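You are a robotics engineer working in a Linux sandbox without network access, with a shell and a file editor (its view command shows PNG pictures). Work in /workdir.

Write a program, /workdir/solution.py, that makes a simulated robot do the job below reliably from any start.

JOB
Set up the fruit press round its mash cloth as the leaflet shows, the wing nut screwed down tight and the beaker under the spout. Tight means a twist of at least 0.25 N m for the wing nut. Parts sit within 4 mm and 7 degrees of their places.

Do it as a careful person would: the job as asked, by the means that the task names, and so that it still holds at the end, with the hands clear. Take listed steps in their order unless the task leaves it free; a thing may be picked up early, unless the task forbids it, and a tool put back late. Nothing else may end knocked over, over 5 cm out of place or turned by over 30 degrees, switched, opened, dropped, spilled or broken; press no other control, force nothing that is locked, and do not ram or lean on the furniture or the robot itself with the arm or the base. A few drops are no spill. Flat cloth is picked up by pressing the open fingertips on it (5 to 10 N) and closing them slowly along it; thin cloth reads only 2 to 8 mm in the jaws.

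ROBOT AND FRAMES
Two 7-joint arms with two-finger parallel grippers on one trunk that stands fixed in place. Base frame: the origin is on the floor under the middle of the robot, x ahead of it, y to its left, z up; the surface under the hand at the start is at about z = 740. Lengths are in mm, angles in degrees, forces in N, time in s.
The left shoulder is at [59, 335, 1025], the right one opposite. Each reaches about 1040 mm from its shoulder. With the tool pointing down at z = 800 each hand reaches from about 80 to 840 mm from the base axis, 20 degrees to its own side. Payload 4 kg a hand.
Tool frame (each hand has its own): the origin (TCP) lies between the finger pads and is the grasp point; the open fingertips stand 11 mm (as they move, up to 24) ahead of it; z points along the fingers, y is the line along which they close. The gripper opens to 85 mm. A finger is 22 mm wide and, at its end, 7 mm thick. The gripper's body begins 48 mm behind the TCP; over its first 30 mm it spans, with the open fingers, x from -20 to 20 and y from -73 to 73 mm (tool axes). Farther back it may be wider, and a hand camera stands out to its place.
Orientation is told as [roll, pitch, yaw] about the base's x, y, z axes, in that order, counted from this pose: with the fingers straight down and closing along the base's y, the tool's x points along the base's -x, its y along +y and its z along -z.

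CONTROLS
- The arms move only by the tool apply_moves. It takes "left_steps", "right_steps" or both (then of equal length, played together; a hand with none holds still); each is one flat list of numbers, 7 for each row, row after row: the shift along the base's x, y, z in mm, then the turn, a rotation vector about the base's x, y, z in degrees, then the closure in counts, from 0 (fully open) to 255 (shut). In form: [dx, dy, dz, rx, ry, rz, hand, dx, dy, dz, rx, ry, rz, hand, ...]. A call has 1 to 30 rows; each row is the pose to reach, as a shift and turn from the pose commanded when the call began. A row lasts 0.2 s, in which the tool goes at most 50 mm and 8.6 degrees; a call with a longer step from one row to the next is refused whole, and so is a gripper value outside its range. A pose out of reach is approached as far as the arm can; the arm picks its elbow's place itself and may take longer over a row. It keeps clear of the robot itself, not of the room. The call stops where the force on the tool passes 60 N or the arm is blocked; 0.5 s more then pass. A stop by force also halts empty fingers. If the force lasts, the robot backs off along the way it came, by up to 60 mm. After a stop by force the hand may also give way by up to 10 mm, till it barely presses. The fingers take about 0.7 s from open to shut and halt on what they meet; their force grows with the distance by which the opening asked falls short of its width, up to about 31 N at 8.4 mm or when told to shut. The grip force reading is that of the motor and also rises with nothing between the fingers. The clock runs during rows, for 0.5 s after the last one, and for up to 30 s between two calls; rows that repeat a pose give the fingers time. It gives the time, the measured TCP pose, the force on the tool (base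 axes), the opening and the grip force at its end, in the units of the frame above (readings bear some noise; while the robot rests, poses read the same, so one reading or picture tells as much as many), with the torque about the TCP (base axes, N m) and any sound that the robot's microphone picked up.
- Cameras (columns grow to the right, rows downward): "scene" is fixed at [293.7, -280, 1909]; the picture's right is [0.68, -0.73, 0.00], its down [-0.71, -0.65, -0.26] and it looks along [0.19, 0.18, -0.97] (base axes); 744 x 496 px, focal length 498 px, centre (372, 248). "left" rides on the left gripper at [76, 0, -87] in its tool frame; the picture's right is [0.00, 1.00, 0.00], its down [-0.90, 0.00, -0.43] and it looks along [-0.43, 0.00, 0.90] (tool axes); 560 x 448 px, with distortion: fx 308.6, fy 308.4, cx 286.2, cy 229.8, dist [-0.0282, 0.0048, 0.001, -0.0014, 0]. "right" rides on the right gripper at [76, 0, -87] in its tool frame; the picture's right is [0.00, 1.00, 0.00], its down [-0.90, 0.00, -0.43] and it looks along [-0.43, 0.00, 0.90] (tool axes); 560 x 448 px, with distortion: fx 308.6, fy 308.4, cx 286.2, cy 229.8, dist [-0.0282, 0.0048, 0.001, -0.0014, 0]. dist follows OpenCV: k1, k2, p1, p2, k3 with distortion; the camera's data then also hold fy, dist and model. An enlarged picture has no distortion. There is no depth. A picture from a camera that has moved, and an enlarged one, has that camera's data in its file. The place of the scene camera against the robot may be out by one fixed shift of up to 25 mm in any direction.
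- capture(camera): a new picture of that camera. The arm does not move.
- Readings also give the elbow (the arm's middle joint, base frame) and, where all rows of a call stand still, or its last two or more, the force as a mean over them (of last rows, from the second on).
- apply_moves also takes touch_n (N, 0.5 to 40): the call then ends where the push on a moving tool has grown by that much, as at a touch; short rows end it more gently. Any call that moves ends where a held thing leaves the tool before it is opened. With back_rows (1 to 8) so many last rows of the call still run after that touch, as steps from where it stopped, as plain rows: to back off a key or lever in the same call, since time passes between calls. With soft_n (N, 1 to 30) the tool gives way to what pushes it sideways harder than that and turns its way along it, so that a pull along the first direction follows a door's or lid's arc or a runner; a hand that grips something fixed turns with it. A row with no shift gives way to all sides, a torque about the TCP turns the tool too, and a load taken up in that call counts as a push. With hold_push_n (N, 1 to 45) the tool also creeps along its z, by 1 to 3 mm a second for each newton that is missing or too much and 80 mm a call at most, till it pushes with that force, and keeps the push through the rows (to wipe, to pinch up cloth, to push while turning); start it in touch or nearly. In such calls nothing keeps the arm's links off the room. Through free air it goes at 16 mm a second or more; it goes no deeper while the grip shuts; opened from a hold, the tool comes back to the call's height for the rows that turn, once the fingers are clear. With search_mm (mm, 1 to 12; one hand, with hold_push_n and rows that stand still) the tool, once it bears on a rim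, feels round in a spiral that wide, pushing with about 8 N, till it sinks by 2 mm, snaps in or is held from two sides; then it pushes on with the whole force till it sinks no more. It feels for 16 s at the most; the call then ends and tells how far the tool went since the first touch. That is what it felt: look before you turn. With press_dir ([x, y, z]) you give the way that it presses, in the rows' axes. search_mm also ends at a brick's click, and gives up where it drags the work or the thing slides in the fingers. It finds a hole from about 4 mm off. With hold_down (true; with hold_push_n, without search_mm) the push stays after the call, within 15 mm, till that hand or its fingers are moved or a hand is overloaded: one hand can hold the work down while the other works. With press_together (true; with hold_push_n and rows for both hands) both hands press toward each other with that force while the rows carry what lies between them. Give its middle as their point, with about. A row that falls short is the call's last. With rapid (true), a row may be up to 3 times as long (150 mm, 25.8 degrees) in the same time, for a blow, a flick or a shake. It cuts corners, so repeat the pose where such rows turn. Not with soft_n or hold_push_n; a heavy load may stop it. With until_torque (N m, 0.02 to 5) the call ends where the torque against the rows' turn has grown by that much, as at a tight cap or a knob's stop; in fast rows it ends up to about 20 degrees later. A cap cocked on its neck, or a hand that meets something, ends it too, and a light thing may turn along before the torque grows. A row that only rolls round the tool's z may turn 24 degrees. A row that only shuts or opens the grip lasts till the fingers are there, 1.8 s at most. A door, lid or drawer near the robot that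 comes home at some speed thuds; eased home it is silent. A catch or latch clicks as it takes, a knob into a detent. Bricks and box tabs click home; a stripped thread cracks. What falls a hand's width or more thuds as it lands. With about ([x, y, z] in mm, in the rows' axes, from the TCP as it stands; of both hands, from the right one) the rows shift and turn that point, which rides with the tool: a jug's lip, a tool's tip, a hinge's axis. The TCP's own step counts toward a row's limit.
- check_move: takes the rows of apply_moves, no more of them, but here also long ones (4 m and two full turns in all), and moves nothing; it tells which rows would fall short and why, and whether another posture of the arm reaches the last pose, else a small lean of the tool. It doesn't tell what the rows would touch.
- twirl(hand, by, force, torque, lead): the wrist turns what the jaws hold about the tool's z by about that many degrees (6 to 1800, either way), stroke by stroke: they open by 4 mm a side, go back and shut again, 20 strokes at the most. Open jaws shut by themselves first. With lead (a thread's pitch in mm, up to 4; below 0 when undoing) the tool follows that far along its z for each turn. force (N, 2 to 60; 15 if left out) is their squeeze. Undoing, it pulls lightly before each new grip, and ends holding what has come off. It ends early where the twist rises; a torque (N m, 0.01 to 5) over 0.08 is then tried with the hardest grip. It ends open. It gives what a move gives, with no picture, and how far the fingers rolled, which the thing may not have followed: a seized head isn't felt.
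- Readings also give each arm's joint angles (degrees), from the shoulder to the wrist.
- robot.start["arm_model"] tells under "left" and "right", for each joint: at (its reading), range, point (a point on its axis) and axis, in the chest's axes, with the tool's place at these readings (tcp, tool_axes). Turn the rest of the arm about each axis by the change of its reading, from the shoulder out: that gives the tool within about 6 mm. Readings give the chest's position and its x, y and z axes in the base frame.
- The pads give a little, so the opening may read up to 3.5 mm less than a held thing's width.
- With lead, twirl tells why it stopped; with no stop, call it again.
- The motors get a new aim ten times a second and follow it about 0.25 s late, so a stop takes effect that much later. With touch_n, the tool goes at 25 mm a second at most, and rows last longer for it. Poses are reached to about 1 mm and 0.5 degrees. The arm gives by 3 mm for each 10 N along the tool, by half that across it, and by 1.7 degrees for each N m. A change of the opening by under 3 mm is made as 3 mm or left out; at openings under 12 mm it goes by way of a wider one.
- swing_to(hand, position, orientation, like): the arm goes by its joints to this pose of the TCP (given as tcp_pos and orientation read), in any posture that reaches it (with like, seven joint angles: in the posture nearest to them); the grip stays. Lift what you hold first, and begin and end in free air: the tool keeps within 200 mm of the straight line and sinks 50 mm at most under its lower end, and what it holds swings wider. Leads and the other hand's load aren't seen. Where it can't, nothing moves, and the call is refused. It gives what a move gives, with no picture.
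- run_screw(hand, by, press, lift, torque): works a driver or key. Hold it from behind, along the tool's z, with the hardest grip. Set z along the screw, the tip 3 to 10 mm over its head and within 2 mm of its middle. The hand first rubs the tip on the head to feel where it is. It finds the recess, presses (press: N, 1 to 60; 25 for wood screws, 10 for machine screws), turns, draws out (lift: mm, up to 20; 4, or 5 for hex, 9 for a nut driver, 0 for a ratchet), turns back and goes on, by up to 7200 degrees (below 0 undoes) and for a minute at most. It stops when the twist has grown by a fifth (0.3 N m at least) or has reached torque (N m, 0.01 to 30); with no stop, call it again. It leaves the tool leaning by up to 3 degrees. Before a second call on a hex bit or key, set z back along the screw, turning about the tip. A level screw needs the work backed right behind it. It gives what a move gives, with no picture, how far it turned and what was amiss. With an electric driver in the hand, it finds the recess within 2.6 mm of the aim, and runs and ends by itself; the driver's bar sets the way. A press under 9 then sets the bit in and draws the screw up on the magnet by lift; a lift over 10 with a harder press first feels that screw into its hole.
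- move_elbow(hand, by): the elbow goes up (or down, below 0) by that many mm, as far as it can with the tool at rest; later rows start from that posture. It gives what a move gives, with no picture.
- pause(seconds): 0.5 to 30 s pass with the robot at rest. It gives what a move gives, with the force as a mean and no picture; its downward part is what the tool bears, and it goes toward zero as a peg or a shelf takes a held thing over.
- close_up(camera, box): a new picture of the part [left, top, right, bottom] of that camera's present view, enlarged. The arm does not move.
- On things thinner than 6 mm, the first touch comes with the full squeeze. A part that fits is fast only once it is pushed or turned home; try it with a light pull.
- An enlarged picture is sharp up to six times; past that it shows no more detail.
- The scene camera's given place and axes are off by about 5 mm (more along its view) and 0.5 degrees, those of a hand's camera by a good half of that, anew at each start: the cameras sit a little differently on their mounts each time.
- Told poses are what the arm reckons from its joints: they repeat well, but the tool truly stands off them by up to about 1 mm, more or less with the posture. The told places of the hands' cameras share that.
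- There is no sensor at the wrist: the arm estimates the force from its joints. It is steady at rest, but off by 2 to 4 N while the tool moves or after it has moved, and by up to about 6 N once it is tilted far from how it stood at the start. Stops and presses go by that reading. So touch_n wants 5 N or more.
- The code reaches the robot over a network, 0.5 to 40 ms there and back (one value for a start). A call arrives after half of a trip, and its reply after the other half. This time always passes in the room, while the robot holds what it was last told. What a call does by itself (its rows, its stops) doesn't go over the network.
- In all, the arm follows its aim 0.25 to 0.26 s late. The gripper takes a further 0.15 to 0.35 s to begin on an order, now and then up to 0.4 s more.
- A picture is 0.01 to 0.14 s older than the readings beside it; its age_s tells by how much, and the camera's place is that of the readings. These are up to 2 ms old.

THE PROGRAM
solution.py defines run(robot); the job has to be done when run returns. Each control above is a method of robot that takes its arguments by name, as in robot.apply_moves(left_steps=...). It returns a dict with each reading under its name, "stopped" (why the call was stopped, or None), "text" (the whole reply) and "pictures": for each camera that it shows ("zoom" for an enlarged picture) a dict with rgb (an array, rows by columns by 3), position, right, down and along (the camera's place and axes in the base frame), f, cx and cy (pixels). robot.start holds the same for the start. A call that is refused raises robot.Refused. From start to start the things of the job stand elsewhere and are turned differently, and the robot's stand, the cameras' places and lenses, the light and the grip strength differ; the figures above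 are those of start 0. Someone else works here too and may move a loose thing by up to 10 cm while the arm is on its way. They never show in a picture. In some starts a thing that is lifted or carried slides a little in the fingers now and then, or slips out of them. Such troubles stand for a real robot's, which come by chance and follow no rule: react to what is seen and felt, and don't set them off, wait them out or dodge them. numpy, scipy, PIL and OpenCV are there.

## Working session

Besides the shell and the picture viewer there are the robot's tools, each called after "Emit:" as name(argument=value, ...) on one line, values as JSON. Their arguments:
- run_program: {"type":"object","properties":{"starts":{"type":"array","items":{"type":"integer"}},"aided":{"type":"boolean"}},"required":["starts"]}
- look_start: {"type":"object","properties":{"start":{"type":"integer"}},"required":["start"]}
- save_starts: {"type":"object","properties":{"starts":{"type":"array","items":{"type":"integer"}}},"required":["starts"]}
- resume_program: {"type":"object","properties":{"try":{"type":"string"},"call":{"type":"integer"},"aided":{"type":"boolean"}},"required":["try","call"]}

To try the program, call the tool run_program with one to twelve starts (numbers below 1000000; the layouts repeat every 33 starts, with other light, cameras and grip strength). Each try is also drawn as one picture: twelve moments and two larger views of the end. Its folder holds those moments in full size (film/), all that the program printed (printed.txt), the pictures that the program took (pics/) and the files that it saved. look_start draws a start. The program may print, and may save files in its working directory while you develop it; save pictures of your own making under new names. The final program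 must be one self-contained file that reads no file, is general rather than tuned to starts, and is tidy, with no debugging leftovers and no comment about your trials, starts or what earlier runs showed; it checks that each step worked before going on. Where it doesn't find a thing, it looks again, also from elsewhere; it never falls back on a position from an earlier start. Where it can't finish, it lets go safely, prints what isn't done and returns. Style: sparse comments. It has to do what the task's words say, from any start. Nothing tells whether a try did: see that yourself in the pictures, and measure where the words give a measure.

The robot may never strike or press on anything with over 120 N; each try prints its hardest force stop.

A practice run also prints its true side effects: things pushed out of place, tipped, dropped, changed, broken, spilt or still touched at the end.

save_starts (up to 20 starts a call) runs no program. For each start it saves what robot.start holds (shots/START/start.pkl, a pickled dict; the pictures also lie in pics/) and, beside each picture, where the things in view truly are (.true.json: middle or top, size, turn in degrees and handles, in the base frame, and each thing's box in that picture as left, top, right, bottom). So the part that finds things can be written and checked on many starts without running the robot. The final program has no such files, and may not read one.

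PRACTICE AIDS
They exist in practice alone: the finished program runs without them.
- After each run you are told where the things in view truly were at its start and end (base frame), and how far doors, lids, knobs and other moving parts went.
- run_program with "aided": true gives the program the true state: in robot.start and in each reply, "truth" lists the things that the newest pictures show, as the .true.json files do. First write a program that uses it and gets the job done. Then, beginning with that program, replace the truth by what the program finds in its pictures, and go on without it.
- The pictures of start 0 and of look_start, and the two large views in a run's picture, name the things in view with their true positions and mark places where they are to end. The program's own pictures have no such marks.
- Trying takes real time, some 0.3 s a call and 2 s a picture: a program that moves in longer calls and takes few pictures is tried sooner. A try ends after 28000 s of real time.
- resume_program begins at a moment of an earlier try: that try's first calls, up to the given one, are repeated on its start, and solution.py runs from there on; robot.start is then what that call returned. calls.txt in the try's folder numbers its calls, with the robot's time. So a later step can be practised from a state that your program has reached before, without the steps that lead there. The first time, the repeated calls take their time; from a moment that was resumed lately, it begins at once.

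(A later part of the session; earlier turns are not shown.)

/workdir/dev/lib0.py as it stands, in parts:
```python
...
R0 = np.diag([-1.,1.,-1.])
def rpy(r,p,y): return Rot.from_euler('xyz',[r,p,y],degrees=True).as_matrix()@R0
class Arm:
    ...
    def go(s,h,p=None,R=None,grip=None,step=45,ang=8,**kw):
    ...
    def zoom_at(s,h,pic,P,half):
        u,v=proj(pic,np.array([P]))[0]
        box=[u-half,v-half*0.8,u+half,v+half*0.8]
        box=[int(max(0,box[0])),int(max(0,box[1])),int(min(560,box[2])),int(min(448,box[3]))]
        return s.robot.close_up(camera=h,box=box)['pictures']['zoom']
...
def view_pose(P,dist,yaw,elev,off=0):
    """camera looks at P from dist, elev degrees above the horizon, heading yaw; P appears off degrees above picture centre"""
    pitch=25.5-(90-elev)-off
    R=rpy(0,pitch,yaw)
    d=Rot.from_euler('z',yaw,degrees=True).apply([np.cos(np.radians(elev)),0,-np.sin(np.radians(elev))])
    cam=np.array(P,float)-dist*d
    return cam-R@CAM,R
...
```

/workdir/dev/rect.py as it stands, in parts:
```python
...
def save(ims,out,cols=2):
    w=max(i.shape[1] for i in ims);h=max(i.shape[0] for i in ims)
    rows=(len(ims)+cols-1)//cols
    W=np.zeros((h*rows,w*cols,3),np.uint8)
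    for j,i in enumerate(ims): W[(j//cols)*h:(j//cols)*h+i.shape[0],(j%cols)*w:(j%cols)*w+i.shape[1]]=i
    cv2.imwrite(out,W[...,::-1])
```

View /tmp/m.png

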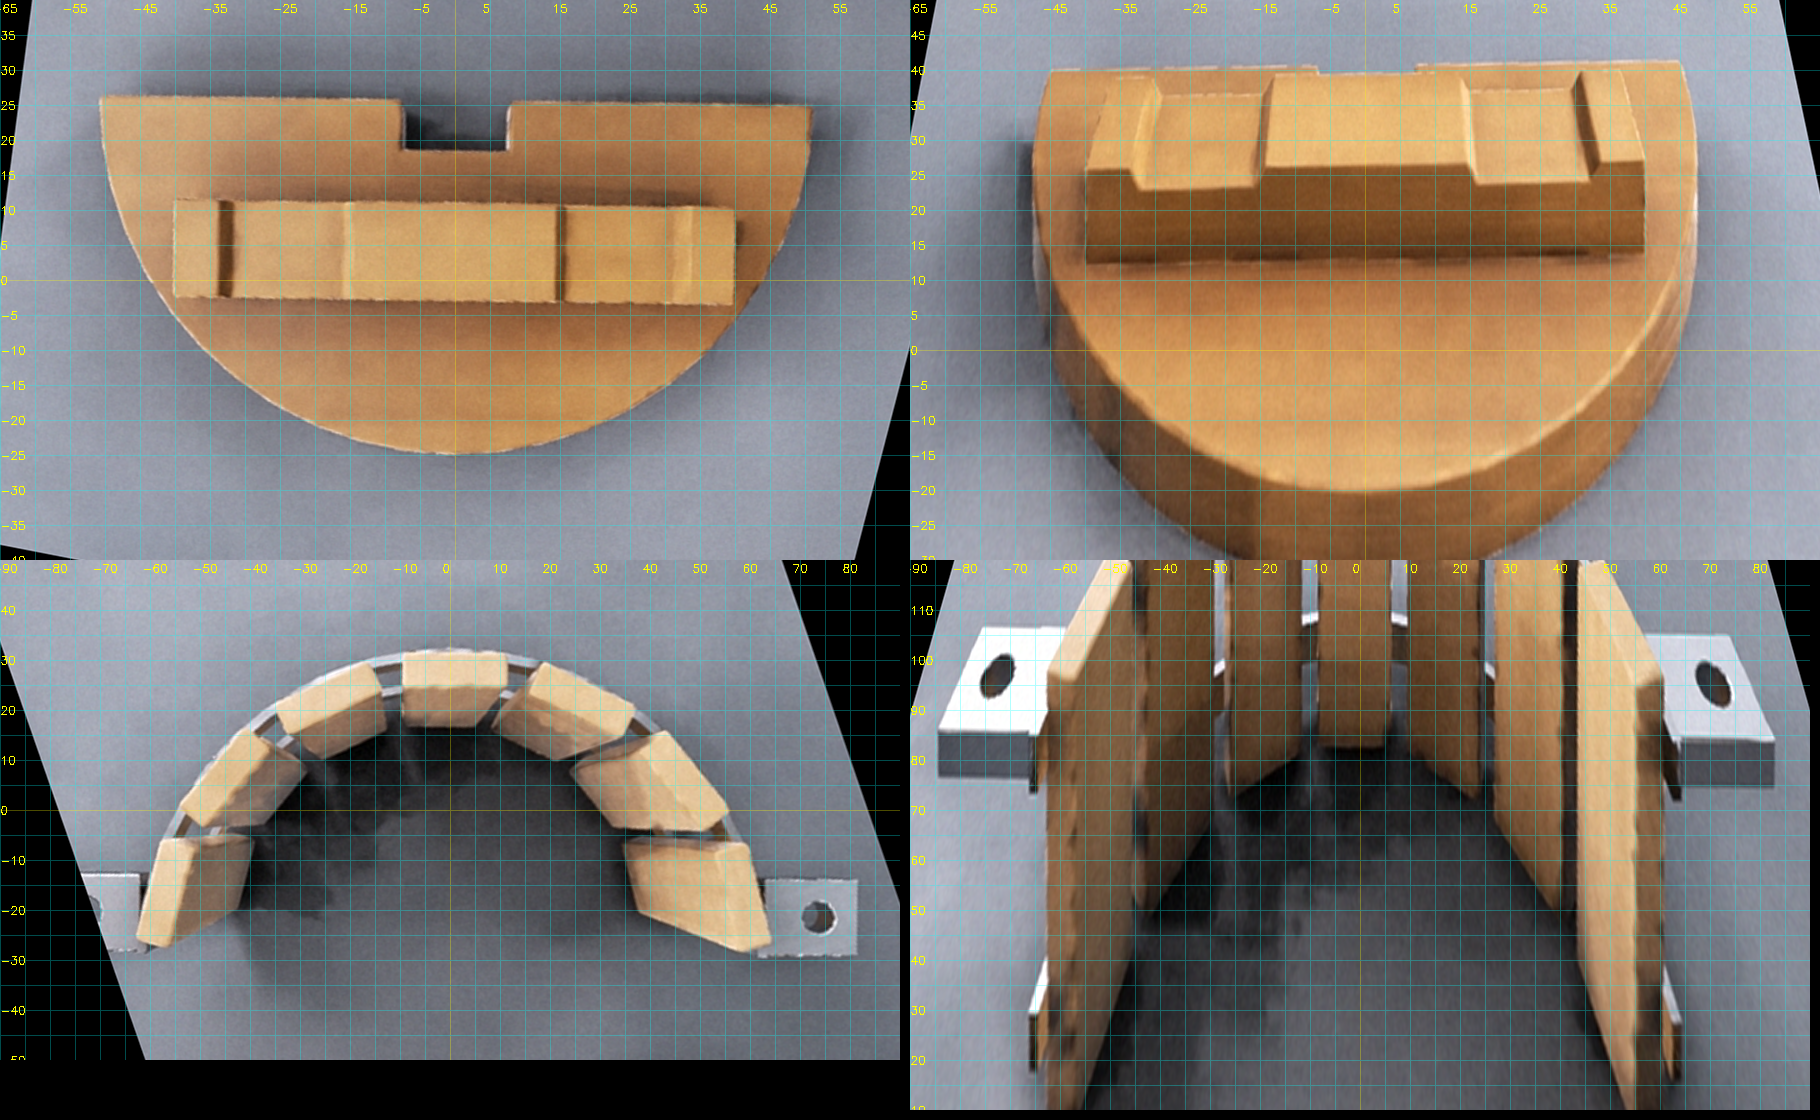

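```bash
cd /workdir; mkdir -p src; cat > src/10_geom.py <<'E'
"""Sets up the fruit press: basket, staples, boards, blocks, plate, wing nut and beaker."""
import itertools

import cv2
import numpy as np
from scipy.spatial import ConvexHull
from scipy.spatial.transform import Rotation

UP = np.array([0.0, 0.0, 1.0])
DOWNWARD = np.diag([-1.0, 1.0, -1.0])


# ---------------------------------------------------------------- poses (4 x 4, mm and degrees)

def unit(v):
    v = np.asarray(v, float)
    return v / np.maximum(np.linalg.norm(v, axis=-1, keepdims=True), 1e-12)


def shift(x=0.0, y=0.0, z=0.0):
    T = np.eye(4)
    T[:3, 3] = x, y, z
    return T


def turn(x=0.0, y=0.0, z=0.0):
    T = np.eye(4)
    T[:3, :3] = Rotation.from_rotvec([x, y, z], degrees=True).as_matrix()
    return T


def inverse(T):
    out = np.eye(4)
    out[:3, :3] = T[:3, :3].T
    out[:3, 3] = -T[:3, :3].T @ T[:3, 3]
    return out


def apply(T, points):
    return np.asarray(points, float) @ T[:3, :3].T + T[:3, 3]


def difference(A, B):
    """Shift and rotation vector, in the base's axes, that take pose A to pose B."""
    return np.r_[B[:3, 3] - A[:3, 3], Rotation.from_matrix(B[:3, :3] @ A[:3, :3].T).as_rotvec(degrees=True)]


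def moved(T, step):
    out = turn(*step[3:]) @ T
    out[:3, 3] = T[:3, 3] + step[:3]
    return out


def raised(T, dz):
    return shift(z=dz) @ T


def heading(T):
    return np.degrees(np.arctan2(T[1, 0], T[0, 0]))


def tilt(T):
    return np.degrees(np.arccos(np.clip(T[2, 2], -1, 1)))


def wrap(angle, period=360.0):
    return (angle + period / 2) % period - period / 2


def arc(radius, start=0.0, end=360.0, count=36, centre=(0.0, 0.0)):
    a = np.radians(np.linspace(start, end, count, endpoint=end - start != 360))
    return np.c_[radius * np.cos(a), radius * np.sin(a)] + centre


def rectangle(x0, x1, y0, y1):
    return np.array([[x0, y0], [x1, y0], [x1, y1], [x0, y1]], float)


# ---------------------------------------------------------------- shapes

class Shape:
    """A rigid thing: samples of its edges, for fitting, and convex solids, for hiding and outlines."""

    def __init__(self, spacing=2.0):
        self.spacing = spacing
        self.rows, self.solids, self.paints = [], [], []

    def edge(self, a, b, n1, n2, soft=False):
        a, b = np.asarray(a, float), np.asarray(b, float)
        count = max(1, int(round(np.linalg.norm(b - a) / self.spacing)))
        for s in (np.arange(count) + 0.5) / count:
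            self.rows.append(np.r_[a + s * (b - a), unit(b - a), n1, n2, soft])

    def prism(self, outline, z0, z1, T=np.eye(4), paint=None, edges="tbs"):
        """Outline (anticlockwise; clockwise for a hole) drawn out along z, with top, bottom and side edges."""
        outline = np.asarray(outline, float)
        low, high = (apply(T, np.c_[outline, np.full(len(outline), z)]) for z in (z0, z1))
        axis = T[:3, 2]
        normals = unit(np.cross(np.roll(low, -1, 0) - low, axis))
        for i in range(len(outline)):
            j = (i + 1) % len(outline)
            if "t" in edges:
                self.edge(high[i], high[j], normals[i], axis)
            if "b" in edges:
                self.edge(low[i], low[j], normals[i], -axis)
            if "s" in edges:
                self.edge(low[j], high[j], normals[i], normals[j], normals[i] @ normals[j] > 0.9)
        if paint:
            self.solid(np.r_[low, high], paint)

    def solid(self, corners, paint):
        self.solids.append(np.asarray(corners, float))
        self.paints.append(paint)

    def finish(self):
        rows = np.array(self.rows).reshape(-1, 13)
        self.points, self.tangents, self.n1, self.n2 = (rows[:, i:i + 3] for i in (0, 3, 6, 9))
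        self.soft = rows[:, 12] > 0
        planes = [np.unique(ConvexHull(s).equations.round(5), axis=0) for s in self.solids]
        self.planes = np.concatenate(planes)
        self.firsts = np.cumsum([0] + [len(p) for p in planes[:-1]])
        self.corners = np.concatenate(self.solids)
        self.middle = (self.corners.min(0) + self.corners.max(0)) / 2
        self.radius = np.linalg.norm(self.corners - self.middle, axis=1).max()
        return self

    def hides(self, points, eye, margin=0.0):
        """Whether the solids, grown by margin, lie between these points and the eye (own frame)."""
        depth = points @ self.planes[:, :3].T + self.planes[:, 3] - margin
        rate = (eye - points) @ self.planes[:, :3].T
        t = -depth / np.where(np.abs(rate) < 1e-9, 1e-9, rate)
        enter = np.maximum.reduceat(np.where(rate <= -1e-9, t, 0.0), self.firsts, axis=1)
        leave = np.minimum.reduceat(np.where(rate > -1e-9, t, 1.0), self.firsts, axis=1)
        return (np.maximum(enter, 0) < np.minimum(leave, 1)).any(1)

    def distance(self, points):
        """A lower bound of the distance from the points (own frame) to the solids."""
        depth = points @ self.planes[:, :3].T + self.planes[:, 3]
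        return np.maximum.reduceat(depth, self.firsts, axis=1).min(1)

    def facing(self, eye):
        """Indices of the edge samples that an eye (own frame) can see."""
        sight = unit(eye - self.points)
        a, b = (sight * self.n1).sum(1), (sight * self.n2).sum(1)
        show = np.where(self.soft, a * b < 0, np.maximum(a, b) > 0.05)
        show &= np.abs((sight * self.tangents).sum(1)) < 0.97
        index = np.flatnonzero(show)
        lifted = self.points[index] + 0.3 * unit(self.n1[index] + self.n2[index])
        return index[~self.hides(lifted, eye, -0.05)]


E
cat > dev/models0.py <<'E'
ON_EDGE = turn(x=90)
def notched(z0,z1,under):
    top=[(40,z1),(33.5,z1),(32,z1-3),(16,z1-3),(14.5,z1)]
    top+= [(-x,z) for x,z in top[::-1]]
    low=[(-x,z0+z1-z) for x,z in top] if under else [(-40,z0),(40,z0)]
    return np.array(low+top,float)
def bar(s,z0,z1,under,T):
    T=T@ON_EDGE
    s.prism(notched(z0,z1,under),-7,7,T)
    s.prism(rectangle(-40,40,z0+3*under,z1-3),-7,7,T,'wood','')
    for a,b in ((-40,-33.5),(-14.5,14.5),(33.5,40)):
        s.prism(rectangle(a,b,z0,z1),-7,7,T,'wood','')
def block(p):
    s=Shape(); bar(s,0,20,True,np.eye(4)); return s.finish()
def board(p):
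    s=Shape(2.5)
    R=p['R']; g=p['g']; a=np.degrees(np.arccos(g/R))
    rim=arc(R,-a,a,25)
    s.prism(np.r_[rim,[(g,p['w']),(p['d'],p['w']),(p['d'],-p['w']),(g,-p['w'])]],0,p['t'])
    s.prism(rim[rim[:,0]>p['d']],0,p['t'],paint='wood',edges='')
    for k in (1,-1): s.prism(rectangle(g,12,*sorted((k*p['w'],k*53.5))),0,p['t'],paint='wood',edges='')
    bar(s,p['t'],p['h'],False,shift(p['bx'])@turn(z=90))
    return s.finish()
def plate(p):
    s=Shape(); s.prism(arc(p['R']),0,p['t'],paint='red'); s.prism(arc(p['r'],count=24),p['t'],p['h'],paint='red'); s.prism(arc(p['b'],count=24)[::-1],0,p['h'],edges='t'); return s.finish()
def beaker(p):
    s=Shape(); s.prism(arc(p['R']),0,p['h0'],paint='white',edges='bs'); s.prism(arc(p['R2']),p['h0'],p['h'],paint='blue',edges='tb'); s.prism(arc(p['r'])[::-1],0,p['h'],edges='t'); return s.finish()
def nut(p):
    s=Shape(); s.prism(arc(p['R'],count=24),0,p['h'],paint='dark'); s.prism(arc(p['b'],count=24)[::-1],0,p['h'],edges='t')
    for a in (0,180):
        s.prism([(12.5,p['z1']),(p['x2'],p['z2']),(p['x3'],p['z3']),(p['x4'],p['z4']),(12.5,p['z5'])],-p['w'],p['w'],turn(z=a)@ON_EDGE,'dark')
    return s.finish()
def holder(p):
    s=Shape(); s.prism(rectangle(-58,58,-20,20),0,30,paint='wood')
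    for x in (-p['x'],p['x']): s.prism(rectangle(x-15,x+15,-3,3),p['z0'],p['z1'],paint='green')
    return s.finish()
def basket(p):
    s=Shape(3.0)
    for k in range(-3,4):
        s.prism(rectangle(p['ri'],p['ro'],-p['w'],p['w']),0,p['h'],turn(z=k*p['da']),'wood')
    for k in (1,-1):
        s.prism(rectangle(p['lx0'],p['lx1'],*sorted((k*p['ly0'],k*p['ly1']))),p['lz0'],p['lz1'],paint='steel')
        s.prism(arc(p['hr'],count=12,centre=(p['hx'],k*p['hy']))[::-1],p['lz0'],p['lz1'],edges='t')
    for z0,z1 in ((p['b0'],p['b1']),(p['b2'],p['b3'])):
        o=arc(p['rb'],-88,88,23)
        for a,b in zip(o[:-1],o[1:]):
            s.prism([a*(1-1.4/64),a,b,b*(1-1.4/64)],z0,z1,paint='steel',edges='')
            n=np.r_[unit(a+b),0]
            s.edge(np.r_[a,z1],np.r_[b,z1],n,UP); s.edge(np.r_[a,z0],np.r_[b,z0],n,-UP)
    return s.finish()
def base(p):
    s=Shape(4.0)
    s.prism(rectangle(-115,115,p['y0'],p['y1']),0,p['t'],paint='wood',edges='ts')
    s.prism(arc(p['R'],count=48),p['z0'],p['z1'],edges='tbs')
    s.prism(arc(p['r'],count=48)[::-1],p['zf'],p['z1'],edges='tb')
    s.prism(arc(p['R'],count=24),p['z0'],p['zf'],edges='',paint='red')
    o=arc(p['R'],count=24); i=arc(p['r'],count=24)
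    for k in range(24): s.prism([i[k-1],o[k-1],o[k],i[k]],p['zf'],p['z1'],edges='',paint='red')
    s.prism(arc(p['rc'],count=24),p['zf'],p['zc'],paint='cloth',edges='s')
    s.prism(arc(p['rs'],count=24),p['zc'],p['zs']-3,paint='steel',edges='s')
    s.prism(arc(p['rt'],count=12),p['zs']-3,p['zs'],paint='steel',edges='t')
    s.prism(rectangle(-p['sw'],p['sw'],p['sy'],-p['R']+1),p['sz0'],p['sz1'],paint='red')
    s.prism(arc(p['rr'],centre=(0,p['ry'])),p['t']-1,p['t'],edges='t')
    return s.finish()
PAR=dict(block={},board=dict(R=55,g=1,w=8,d=8,t=12,h=26,bx=24),plate=dict(R=37,t=8,r=15,h=20,b=8.3),beaker=dict(R=24,h0=49,h=52,R2=25,r=21),
 nut=dict(R=13.5,h=18,b=8.3,z1=3,x2=36,z2=8,x3=40,z3=25,x4=32,z4=30,z5=16,w=3.8),holder=dict(x=32,z0=30.5,z1=46),
 basket=dict(ri=57,ro=63,w=10.5,h=92,da=25.5,lx0=1.5,lx1=17.5,ly0=64,ly1=84,lz0=68,lz1=78,hr=3.3,hx=9.5,hy=75,b0=12,b1=22,b2=68,b3=78,rb=64.5),
 base=dict(y0=-169.5,y1=105.5,t=10,R=102,r=97,z0=80,z1=98,zf=84,rc=52,zc=150,rs=7,rt=4.8,zs=246,sw=11,sy=-122,sz0=78,sz1=92,rr=28,ry=-125))
E
cat > src/30_view.py <<'E'
# ---------------------------------------------------------------- pictures

class View:
    """A picture and its camera, whose axes are right, down and along."""

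    def __init__(self, picture, camera, correction=np.eye(4)):
        self.camera = camera
        self.rgb = np.asarray(picture["rgb"])
        self.height, self.width = self.rgb.shape[:2]
        self.told = np.eye(4)
        axes = np.array([picture[k] for k in ("right", "down", "along")], float).T
        self.told[:3, :3] = Rotation.from_matrix(axes).as_matrix()
        self.told[:3, 3] = picture["position"]
        self.pose = self.told @ correction
        self.focal = np.array([picture["f"], picture.get("fy", picture["f"])], float)
        self.centre = np.array([picture["cx"], picture["cy"]], float)
        self.dist = picture.get("dist")
        self.tones = cv2.GaussianBlur(np.sqrt(self.rgb.astype(np.float32) + 4), (0, 0), 0.8)
        self.screens = []

    @property
    def eye(self):
        return self.pose[:3, 3]

    def project(self, points):
        local = apply(inverse(self.pose), points)
        x, y = np.moveaxis(local[..., :2] / np.maximum(local[..., 2:], 1.0), -1, 0)
        if self.dist is not None:
            k1, k2, p1, p2, k3 = self.dist
            r2 = np.minimum(x * x + y * y, 3.0)
            g = 1 + r2 * (k1 + r2 * (k2 + r2 * k3))
            x, y = (x * g + 2 * p1 * x * y + p2 * (r2 + 2 * x * x), y * g + p1 * (r2 + 2 * y * y) + 2 * p2 * x * y)
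        return np.stack([x, y], -1) * self.focal + self.centre

    def inside(self, pixels, border=2):
        return ((pixels > border) & (pixels < [self.width - border, self.height - border])).all(-1)

    def read(self, image, pixels):
        grid = (pixels - 0.5).astype(np.float32)
        return cv2.remap(image, grid[..., 0], grid[..., 1], cv2.INTER_LINEAR, borderMode=cv2.BORDER_REPLICATE)

    def hidden(self, points, screens):
        out = np.zeros(len(points), bool)
        for shape, pose, margin in screens:
            back = inverse(pose)
            local, eye = apply(back, points), apply(back, self.eye)
            sight = eye - local
            along = np.clip(((shape.middle - local) * sight).sum(1) / (sight * sight).sum(1), 0, 1)
            near = np.linalg.norm(local + along[:, None] * sight - shape.middle, axis=1) < shape.radius + margin
            near &= ~out
            if near.any():
                out[near] = shape.hides(local[near], eye, margin)
        return out

    def visible(self, shape, pose, screens=()):
        index = shape.facing(apply(inverse(pose), self.eye))
        points = apply(pose, shape.points[index])
        ahead = (points - self.eye) @ self.pose[:3, 2] > 20
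        keep = ahead & self.inside(self.project(points))
        index, points = index[keep], points[keep]
        return index[~self.hidden(points, list(screens) + self.screens)]

    def profiles(self, shape, pose, index, reach):
        """Pixels and normals of these edge samples, and the edge strength across each, pixel by pixel."""
        points = apply(pose, shape.points[index])
        pixels = self.project(points)
        along = unit(self.project(points + 0.5 * shape.tangents[index] @ pose[:3, :3].T) - pixels)
        across = along[:, ::-1] * [1, -1]
        grid = pixels[:, None] + np.arange(-reach - 1, reach + 2)[:, None] * across[:, None]
        tones = sum(self.read(self.tones, grid + s * along[:, None]) for s in (-1.5, 0, 1.5)) / 3
        change = (tones[:, 2:] - tones[:, :-2]) / 2
        grey = change.mean(2, keepdims=True)
        return pixels, across, np.sqrt(grey[..., 0] ** 2 + 2.0 * ((change - grey) ** 2).sum(2))


E
cat > dev/core.py <<'E'
import sys,pickle,json
for f in ('src/10_geom.py','src/30_view.py','dev/models0.py'): exec(open('/workdir/'+f).read())
def overlay(v,items,col=(0,255,255),s=1):
    im=cv2.resize(v.rgb,None,fx=s,fy=s,interpolation=cv2.INTER_CUBIC)
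    for sh,T in items:
        idx=v.visible(sh,T)
        for q in v.project(apply(T,sh.points[idx]))*s-0.5:
            cv2.circle(im,(int(q[0]*16),int(q[1]*16)),12,col,-1,cv2.LINE_AA,4)
    return im
E
python3 - <<'E'
import sys; sys.path.insert(0,'/workdir/dev')
from rect import save
exec(open('/workdir/dev/core.py').read())
L=pickle.load(open('/workdir/runs/005_start0/log.pkl','rb'))
def P(x,y,yaw,dx=0,dy=0): return shift(x,y,740)@turn(z=yaw)@shift(dx,dy)
S={k:globals()[k](PAR[k]) for k in PAR}
ims=[]
for i in range(4):
    v=View(L[i][2],'right'); ims.append(overlay(v,[(S['base'],P(626,-43,-88,0,32))],s=1.5))
save(ims,'/tmp/m.png')
E
```

```text
(no output)
```

View /tmp/m.png

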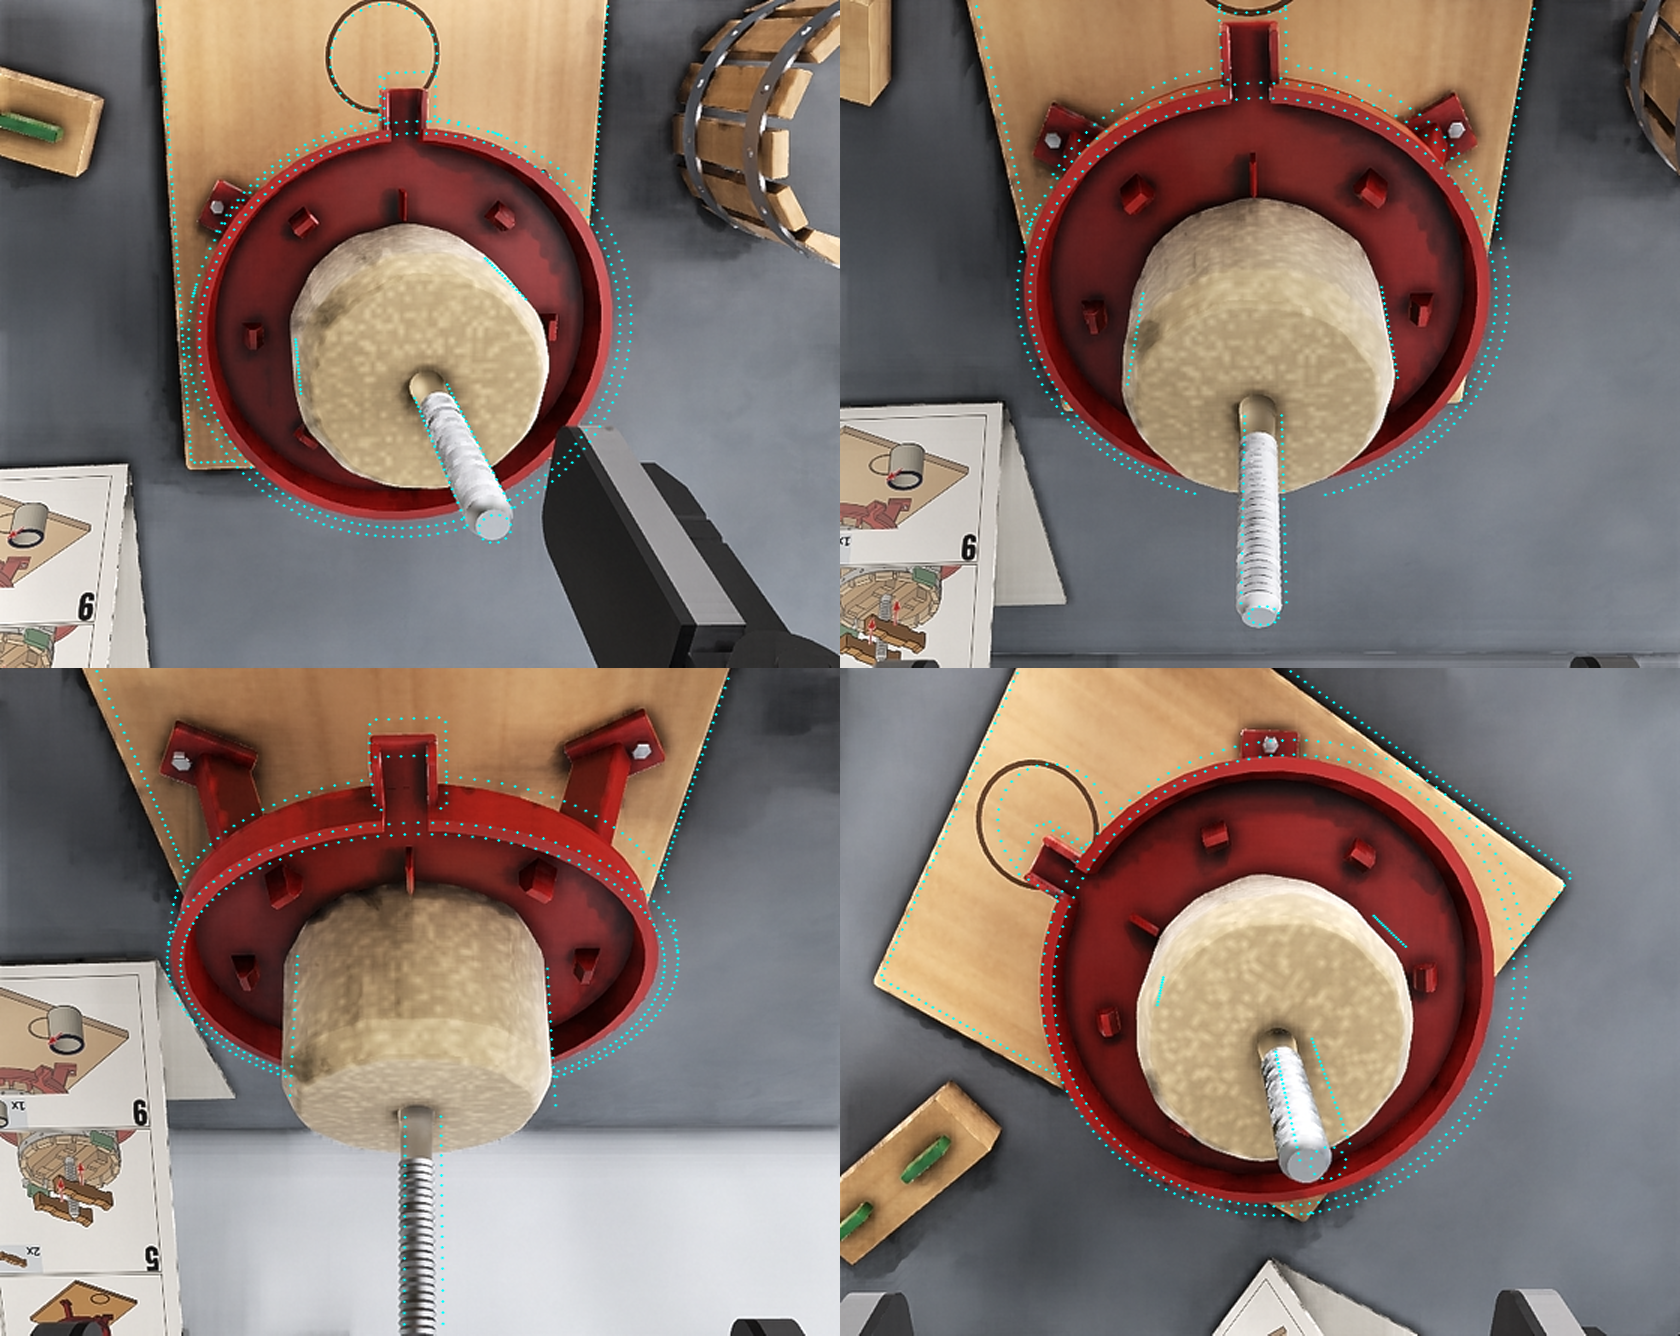

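```bash
cd /workdir; cat > dev/bundle.py <<'E'
exec(open('/workdir/dev/core.py').read())
def peaks(strength,reach,floor=0.12):
    s=strength
    m=(s[:,1:-1]>=s[:,:-2])&(s[:,1:-1]>s[:,2:])&(s[:,1:-1]>floor)
    off=np.arange(-reach+1,reach)[None,:]+np.clip(0.5*(s[:,:-2]-s[:,2:])/np.minimum(s[:,:-2]-2*s[:,1:-1]+s[:,2:],-1e-6),-.5,.5)
    return off,np.where(m,s[:,1:-1],0)
def bundle(obs,poses,par,free,cams,sched=(14,10,7,5,4,3,2,2,1.5,1.5,1,1,1),psig=None,verbose=True):
    """obs: (view,key); poses: key->(kind,T); free: kind->{name:sigma}; cams: name->(corr,fscale)"""
    p0={k:dict(par[k]) for k in par}; T0={k:poses[k][1].copy() for k in poses}
    for sig in sched:
        kinds=set(k for k,_ in poses.values())
        S={k:globals()[k](par[k]) for k in kinds}
        names=[('T',k,i) for k in poses for i in range(6)]+[('C',c,i) for c in cams for i in range(7)]+[('P',k,n) for k in kinds for n in free.get(k,{})]
        col={n:i for i,n in enumerate(names)}
        D={}
        for k in kinds:
            for n in free.get(k,{}):
                for e in (0.01,-0.01):
                    s2=globals()[k]({**par[k],n:par[k][n]+e})
                    if len(s2.points)==len(S[k].points): D[k,n]=(s2.points-S[k].points)/e; break
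        H=np.zeros((len(names),)*2); g=np.zeros(len(names)); st=[]
        for v,key in obs:
            kind,T=poses[key]; sh=S[kind]
            v.pose=v.told@cams[v.camera][0]
            if not hasattr(v,'f0'): v.f0=v.focal.copy()
            v.focal=v.f0*(1+cams[v.camera][1])
            idx=v.visible(sh,T); reach=int(sig*2.5+3)
            px,ac,stg=v.profiles(sh,T,idx,reach)
            off,amp=peaks(stg,reach)
            sc=np.minimum(amp,1.0)*np.exp(-0.5*(off/sig)**2)
            j=sc.argmax(1); r=off[np.arange(len(j)),j]; w=sc.max(1); w=w/(w+0.05)*np.minimum(1,amp[np.arange(len(j)),j]/0.5)/(1+(r/sig)**2)
            J=np.zeros((len(idx),len(names))); X=apply(T,sh.points[idx])
            def d(X2): return ((v.project(X2)-px)*ac).sum(1)
            for i in range(6):
                e=np.zeros(6);e[i]=0.01
                J[:,col['T',key,i]]=d(apply(moved(T,e),sh.points[idx]))/0.01
                keep=v.pose; v.pose=v.told@moved(cams[v.camera][0],e); J[:,col['C',v.camera,i]]=d(X)/0.01; v.pose=keep
            v.focal=v.focal*1.0001; J[:,col['C',v.camera,6]]=d(X)/0.0001; v.focal=v.focal/1.0001
            for n in free.get(kind,{}):
                if (kind,n) in D: J[:,col['P',kind,n]]=d(apply(T,sh.points[idx]+0.01*D[kind,n][idx]))/0.01
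            w=w/max(sig,1)**2*0.3
            H+=J.T@(J*w[:,None]); g+=J.T@(w*r); st.append((np.abs(r)<1.5).mean())
        for n,i in col.items():
            if n[0]=='T': s=(psig or [1,1,0.05,.02,.02,1])[n[2]]; cur=difference(T0[n[1]],poses[n[1]][1])[n[2]]
            elif n[0]=='C':
                s=[3,3,3,.4,.4,.4,0.005][n[2]]; cur=cams[n[1]][1] if n[2]==6 else difference(np.eye(4),cams[n[1]][0])[n[2]]
            else: s=free[n[1]][n[2]]; cur=par[n[1]][n[2]]-p0[n[1]][n[2]]
            H[i,i]+=1/s**2; g[i]-=cur/s**2
        x=np.linalg.solve(H,g)
        for k in poses: poses[k]=(poses[k][0],moved(poses[k][1],x[col['T',k,0]:col['T',k,0]+6]))
        for c in cams: cams[c]=(moved(cams[c][0],x[col['C',c,0]:col['C',c,0]+6]),cams[c][1]+x[col['C',c,6]])
        for n,i in col.items():
            if n[0]=='P': par[n[1]][n[2]]+=x[i]
    if verbose:
        print('inl',np.round(st,2))
        for c in cams: print(c,difference(np.eye(4),cams[c][0]).round(2),round(cams[c][1],4))
        for k in poses: print(k,poses[k][1][:3,3].round(2),round(heading(poses[k][1]),2))
        for k in kinds: print(k,{n:round(float(x),2) for n,x in par[k].items()})
    return {k:globals()[k](par[k]) for k in kinds}
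def P(x,y,yaw,dx=0,dy=0): return shift(x,y,740)@turn(z=yaw)@shift(dx,dy)
E
python3 - <<'E'
import sys; sys.path.insert(0,'/workdir/dev')
from rect import save
exec(open('/workdir/dev/bundle.py').read())
L=pickle.load(open('/workdir/runs/005_start0/log.pkl','rb'))
V=[View(l[2],'right' if i<13 else 'left') for i,l in enumerate(L)]
poses=dict(holder=('holder',P(551,-254,-107)),nut=('nut',P(566,-403,-77)),block=('block',P(519,-443,91)),plate=('plate',P(422,-517,0)),beaker=('beaker',P(690,-372,0)))
obs=[(V[4],'holder'),(V[5],'holder'),(V[6],'nut'),(V[7],'nut'),(V[8],'block'),(V[9],'block'),(V[10],'plate'),(V[11],'plate'),(V[12],'beaker')]
cams={'right':(shift(0,2.5,3),0.)}
bundle(obs,poses,PAR,{},cams,sched=(25,20,14,10,7,5,4,3,2))
poses['base']=('base',P(626,-43,-88,0,32)); obs+=[(V[i],'base') for i in range(4)]
PAR['base'].update(R=98,r=93,z0=76,z1=94,zf=80,sy=-118,sw=10,sz0=76,sz1=88)
free={k:{n:2. for n in PAR[k]} for k in PAR}
S=bundle(obs,poses,PAR,free,cams,sched=(8,7,5,5,4,4,3,3,2,2,1.5,1.5,1,1,1))
pickle.dump((PAR,poses,cams),open('/tmp/b1.pkl','wb'))
save([overlay(v,[(S[poses[k][0]],poses[k][1])],s=1.1) for v,k in obs[-4:]+obs[1:9]],'/tmp/m.png',3)
E
```

```text
inl [0.96 0.61 0.56 0.38 0.75 0.91 0.89 0.85 0.37]
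right [-0.98 -2.48 -0.01  0.4   0.53  0.05] -0.0025
holder [ 549.86 -254.17  740.01] -106.5
nut [ 564.41 -403.24  740.01] -76.83
block [ 518.21 -442.75  740.01] 91.52
plate [ 420.84 -516.95  739.99] -0.16
beaker [ 688.93 -371.83  740.01] -0.03
nut {'R': 13.5, 'h': 18.0, 'b': 8.3, 'z1': 3.0, 'x2': 36.0, 'z2': 8.0, 'x3': 40.0, 'z3': 25.0, 'x4': 32.0, 'z4': 30.0, 'z5': 16.0, 'w': 3.8}
plate {'R': 37.0, 't': 8.0, 'r': 15.0, 'h': 20.0, 'b': 8.3}
beaker {'R': 24.0, 'h0': 49.0, 'h': 52.0, 'R2': 25.0, 'r': 21.0}
block {}
holder {'x': 32.0, 'z0': 30.5, 'z1': 46.0}
inl [0.99 0.91 0.82 0.69 0.73 0.88 0.99 0.96 0.99 0.64 0.63 0.63 0.69]
right [-0.59 -3.63 -2.41  0.17  0.33  0.33] 0.0066
holder [ 549.44 -254.25  740.07] -106.9
nut [ 563.88 -403.4   740.02] -77.19
block [ 517.76 -442.95  740.  ] 91.18
plate [ 420.51 -517.07  740.02] -0.38
beaker [ 689.61 -372.22  740.01] -0.03
base [654.88 -42.25 740.  ] -88.6
nut {'R': 14.01, 'h': 18.0, 'b': 6.81, 'z1': 3.78, 'x2': 35.36, 'z2': 9.45, 'x3': 39.18, 'z3': 25.73, 'x4': 30.41, 'z4': 28.99, 'z5': 15.93, 'w': 3.85}
plate {'R': 37.14, 't': 7.54, 'r': 15.1, 'h': 19.36, 'b': 7.84}
beaker {'R': 25.27, 'h0': 49.01, 'h': 51.69, 'R2': 25.81, 'r': 21.93}
block {}
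holder {'x': 32.15, 'z0': 30.98, 'z1': 44.73}
base {'y0': -167.59, 'y1': 107.37, 't': 11.29, 'R': 94.53, 'r': 94.44, 'z0': 72.67, 'z1': 92.32, 'zf': 81.05, 'rc': 53.34, 'zc': 150.0, 'rs': 6.2, 'rt': 5.14, 'zs': 243.81, 'sw': 9.18, 'sy': -115.7, 'sz0': 74.72, 'sz1': 87.57, 'rr': 28.64, 'ry': -126.95}
```

View /tmp/m.png

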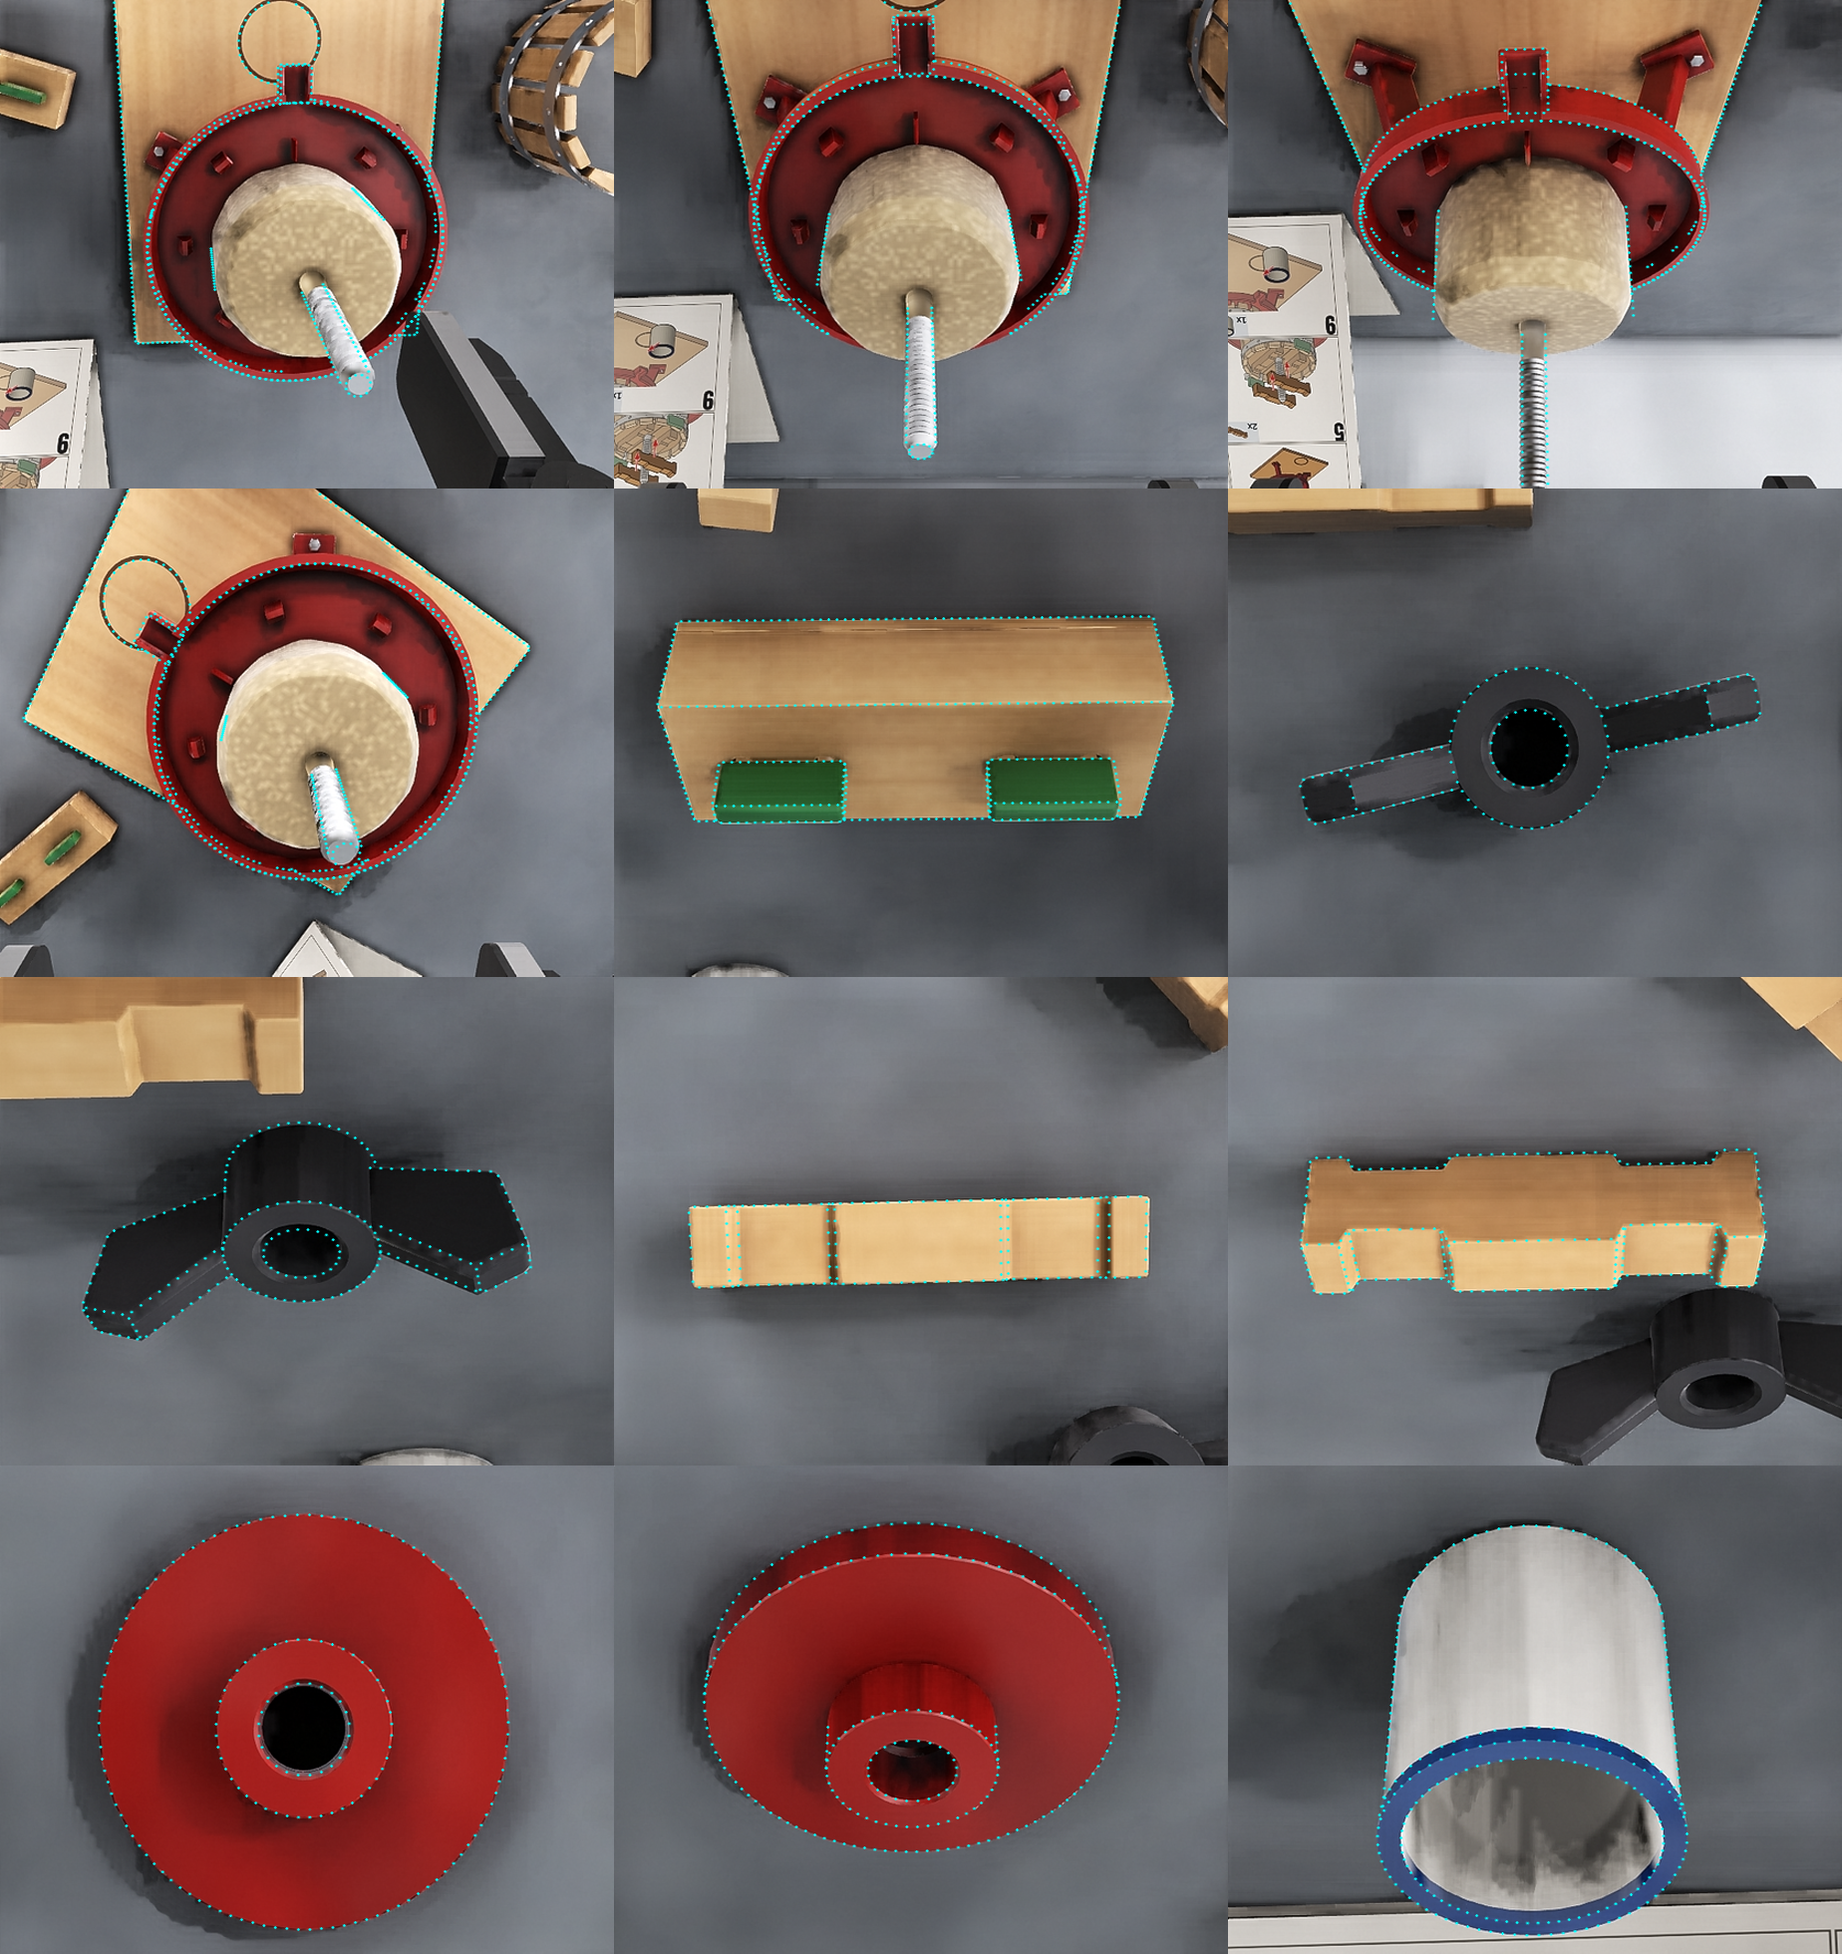

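```bash
cd /workdir; cat dev/lib0.py > solution.py; cat >> solution.py <<'E'
def run(robot):
    A=Arm(robot)
    def swing(h,p,R):
        e=Rot.from_matrix(R@R0).as_euler('xyz',degrees=True)
        try:
            A.s=robot.swing_to(hand=h,position=[float(x) for x in p],orientation=[float(x) for x in e])
            print('swing',A.s[h+'_tcp_pos'],A.s[h+'_orientation'],A.s[h+'_joint angles'],A.s['clock'])
        except robot.Refused as ex: print('refused',ex)
    def rec(tag,h,P=None,half=100):
        robot.pause(seconds=0.5)
        r=robot.capture(camera=h); pic=r['pictures'][h]; A.s=r
        z=A.zoom_at(h,pic,P,half) if P is not None else None
        A.log.append((tag,pic,z,{k:v for k,v in r.items() if k!='pictures'}))
    A.go('left',[450,330,1080],rpy(0,0,90))
    A.go('left',[450,330,1080],rpy(0,0,180))
    P=np.array([450,330,1140.])
    p,R=view_pose(P,400,90,0,10)
    swing('right',p,R)
    for yaw in (180,270):
        A.go('left',[450,330,1080],rpy(0,0,yaw))
        for g in (0,110,170,215,255):
            A.go('left',grip=g); A.go('left',grip=g)
            if yaw==270 or g in (0,215): rec(f'grip{yaw}_{g}','right',P,110)
            if yaw==180: rec(f'own{g}','left')
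    rec('all','right',P+[0,0,100],200)
    A.go('left',grip=0)
    rows=[]
    print(robot.check_move(left_steps=[500.,0,0,0,0,0,0]))
    print(robot.check_move(left_steps=[50.,0,0,0,0,0,0]))
    pickle.dump(A.log,open('log.pkl','wb'))
E
```

```text
(no output)
```

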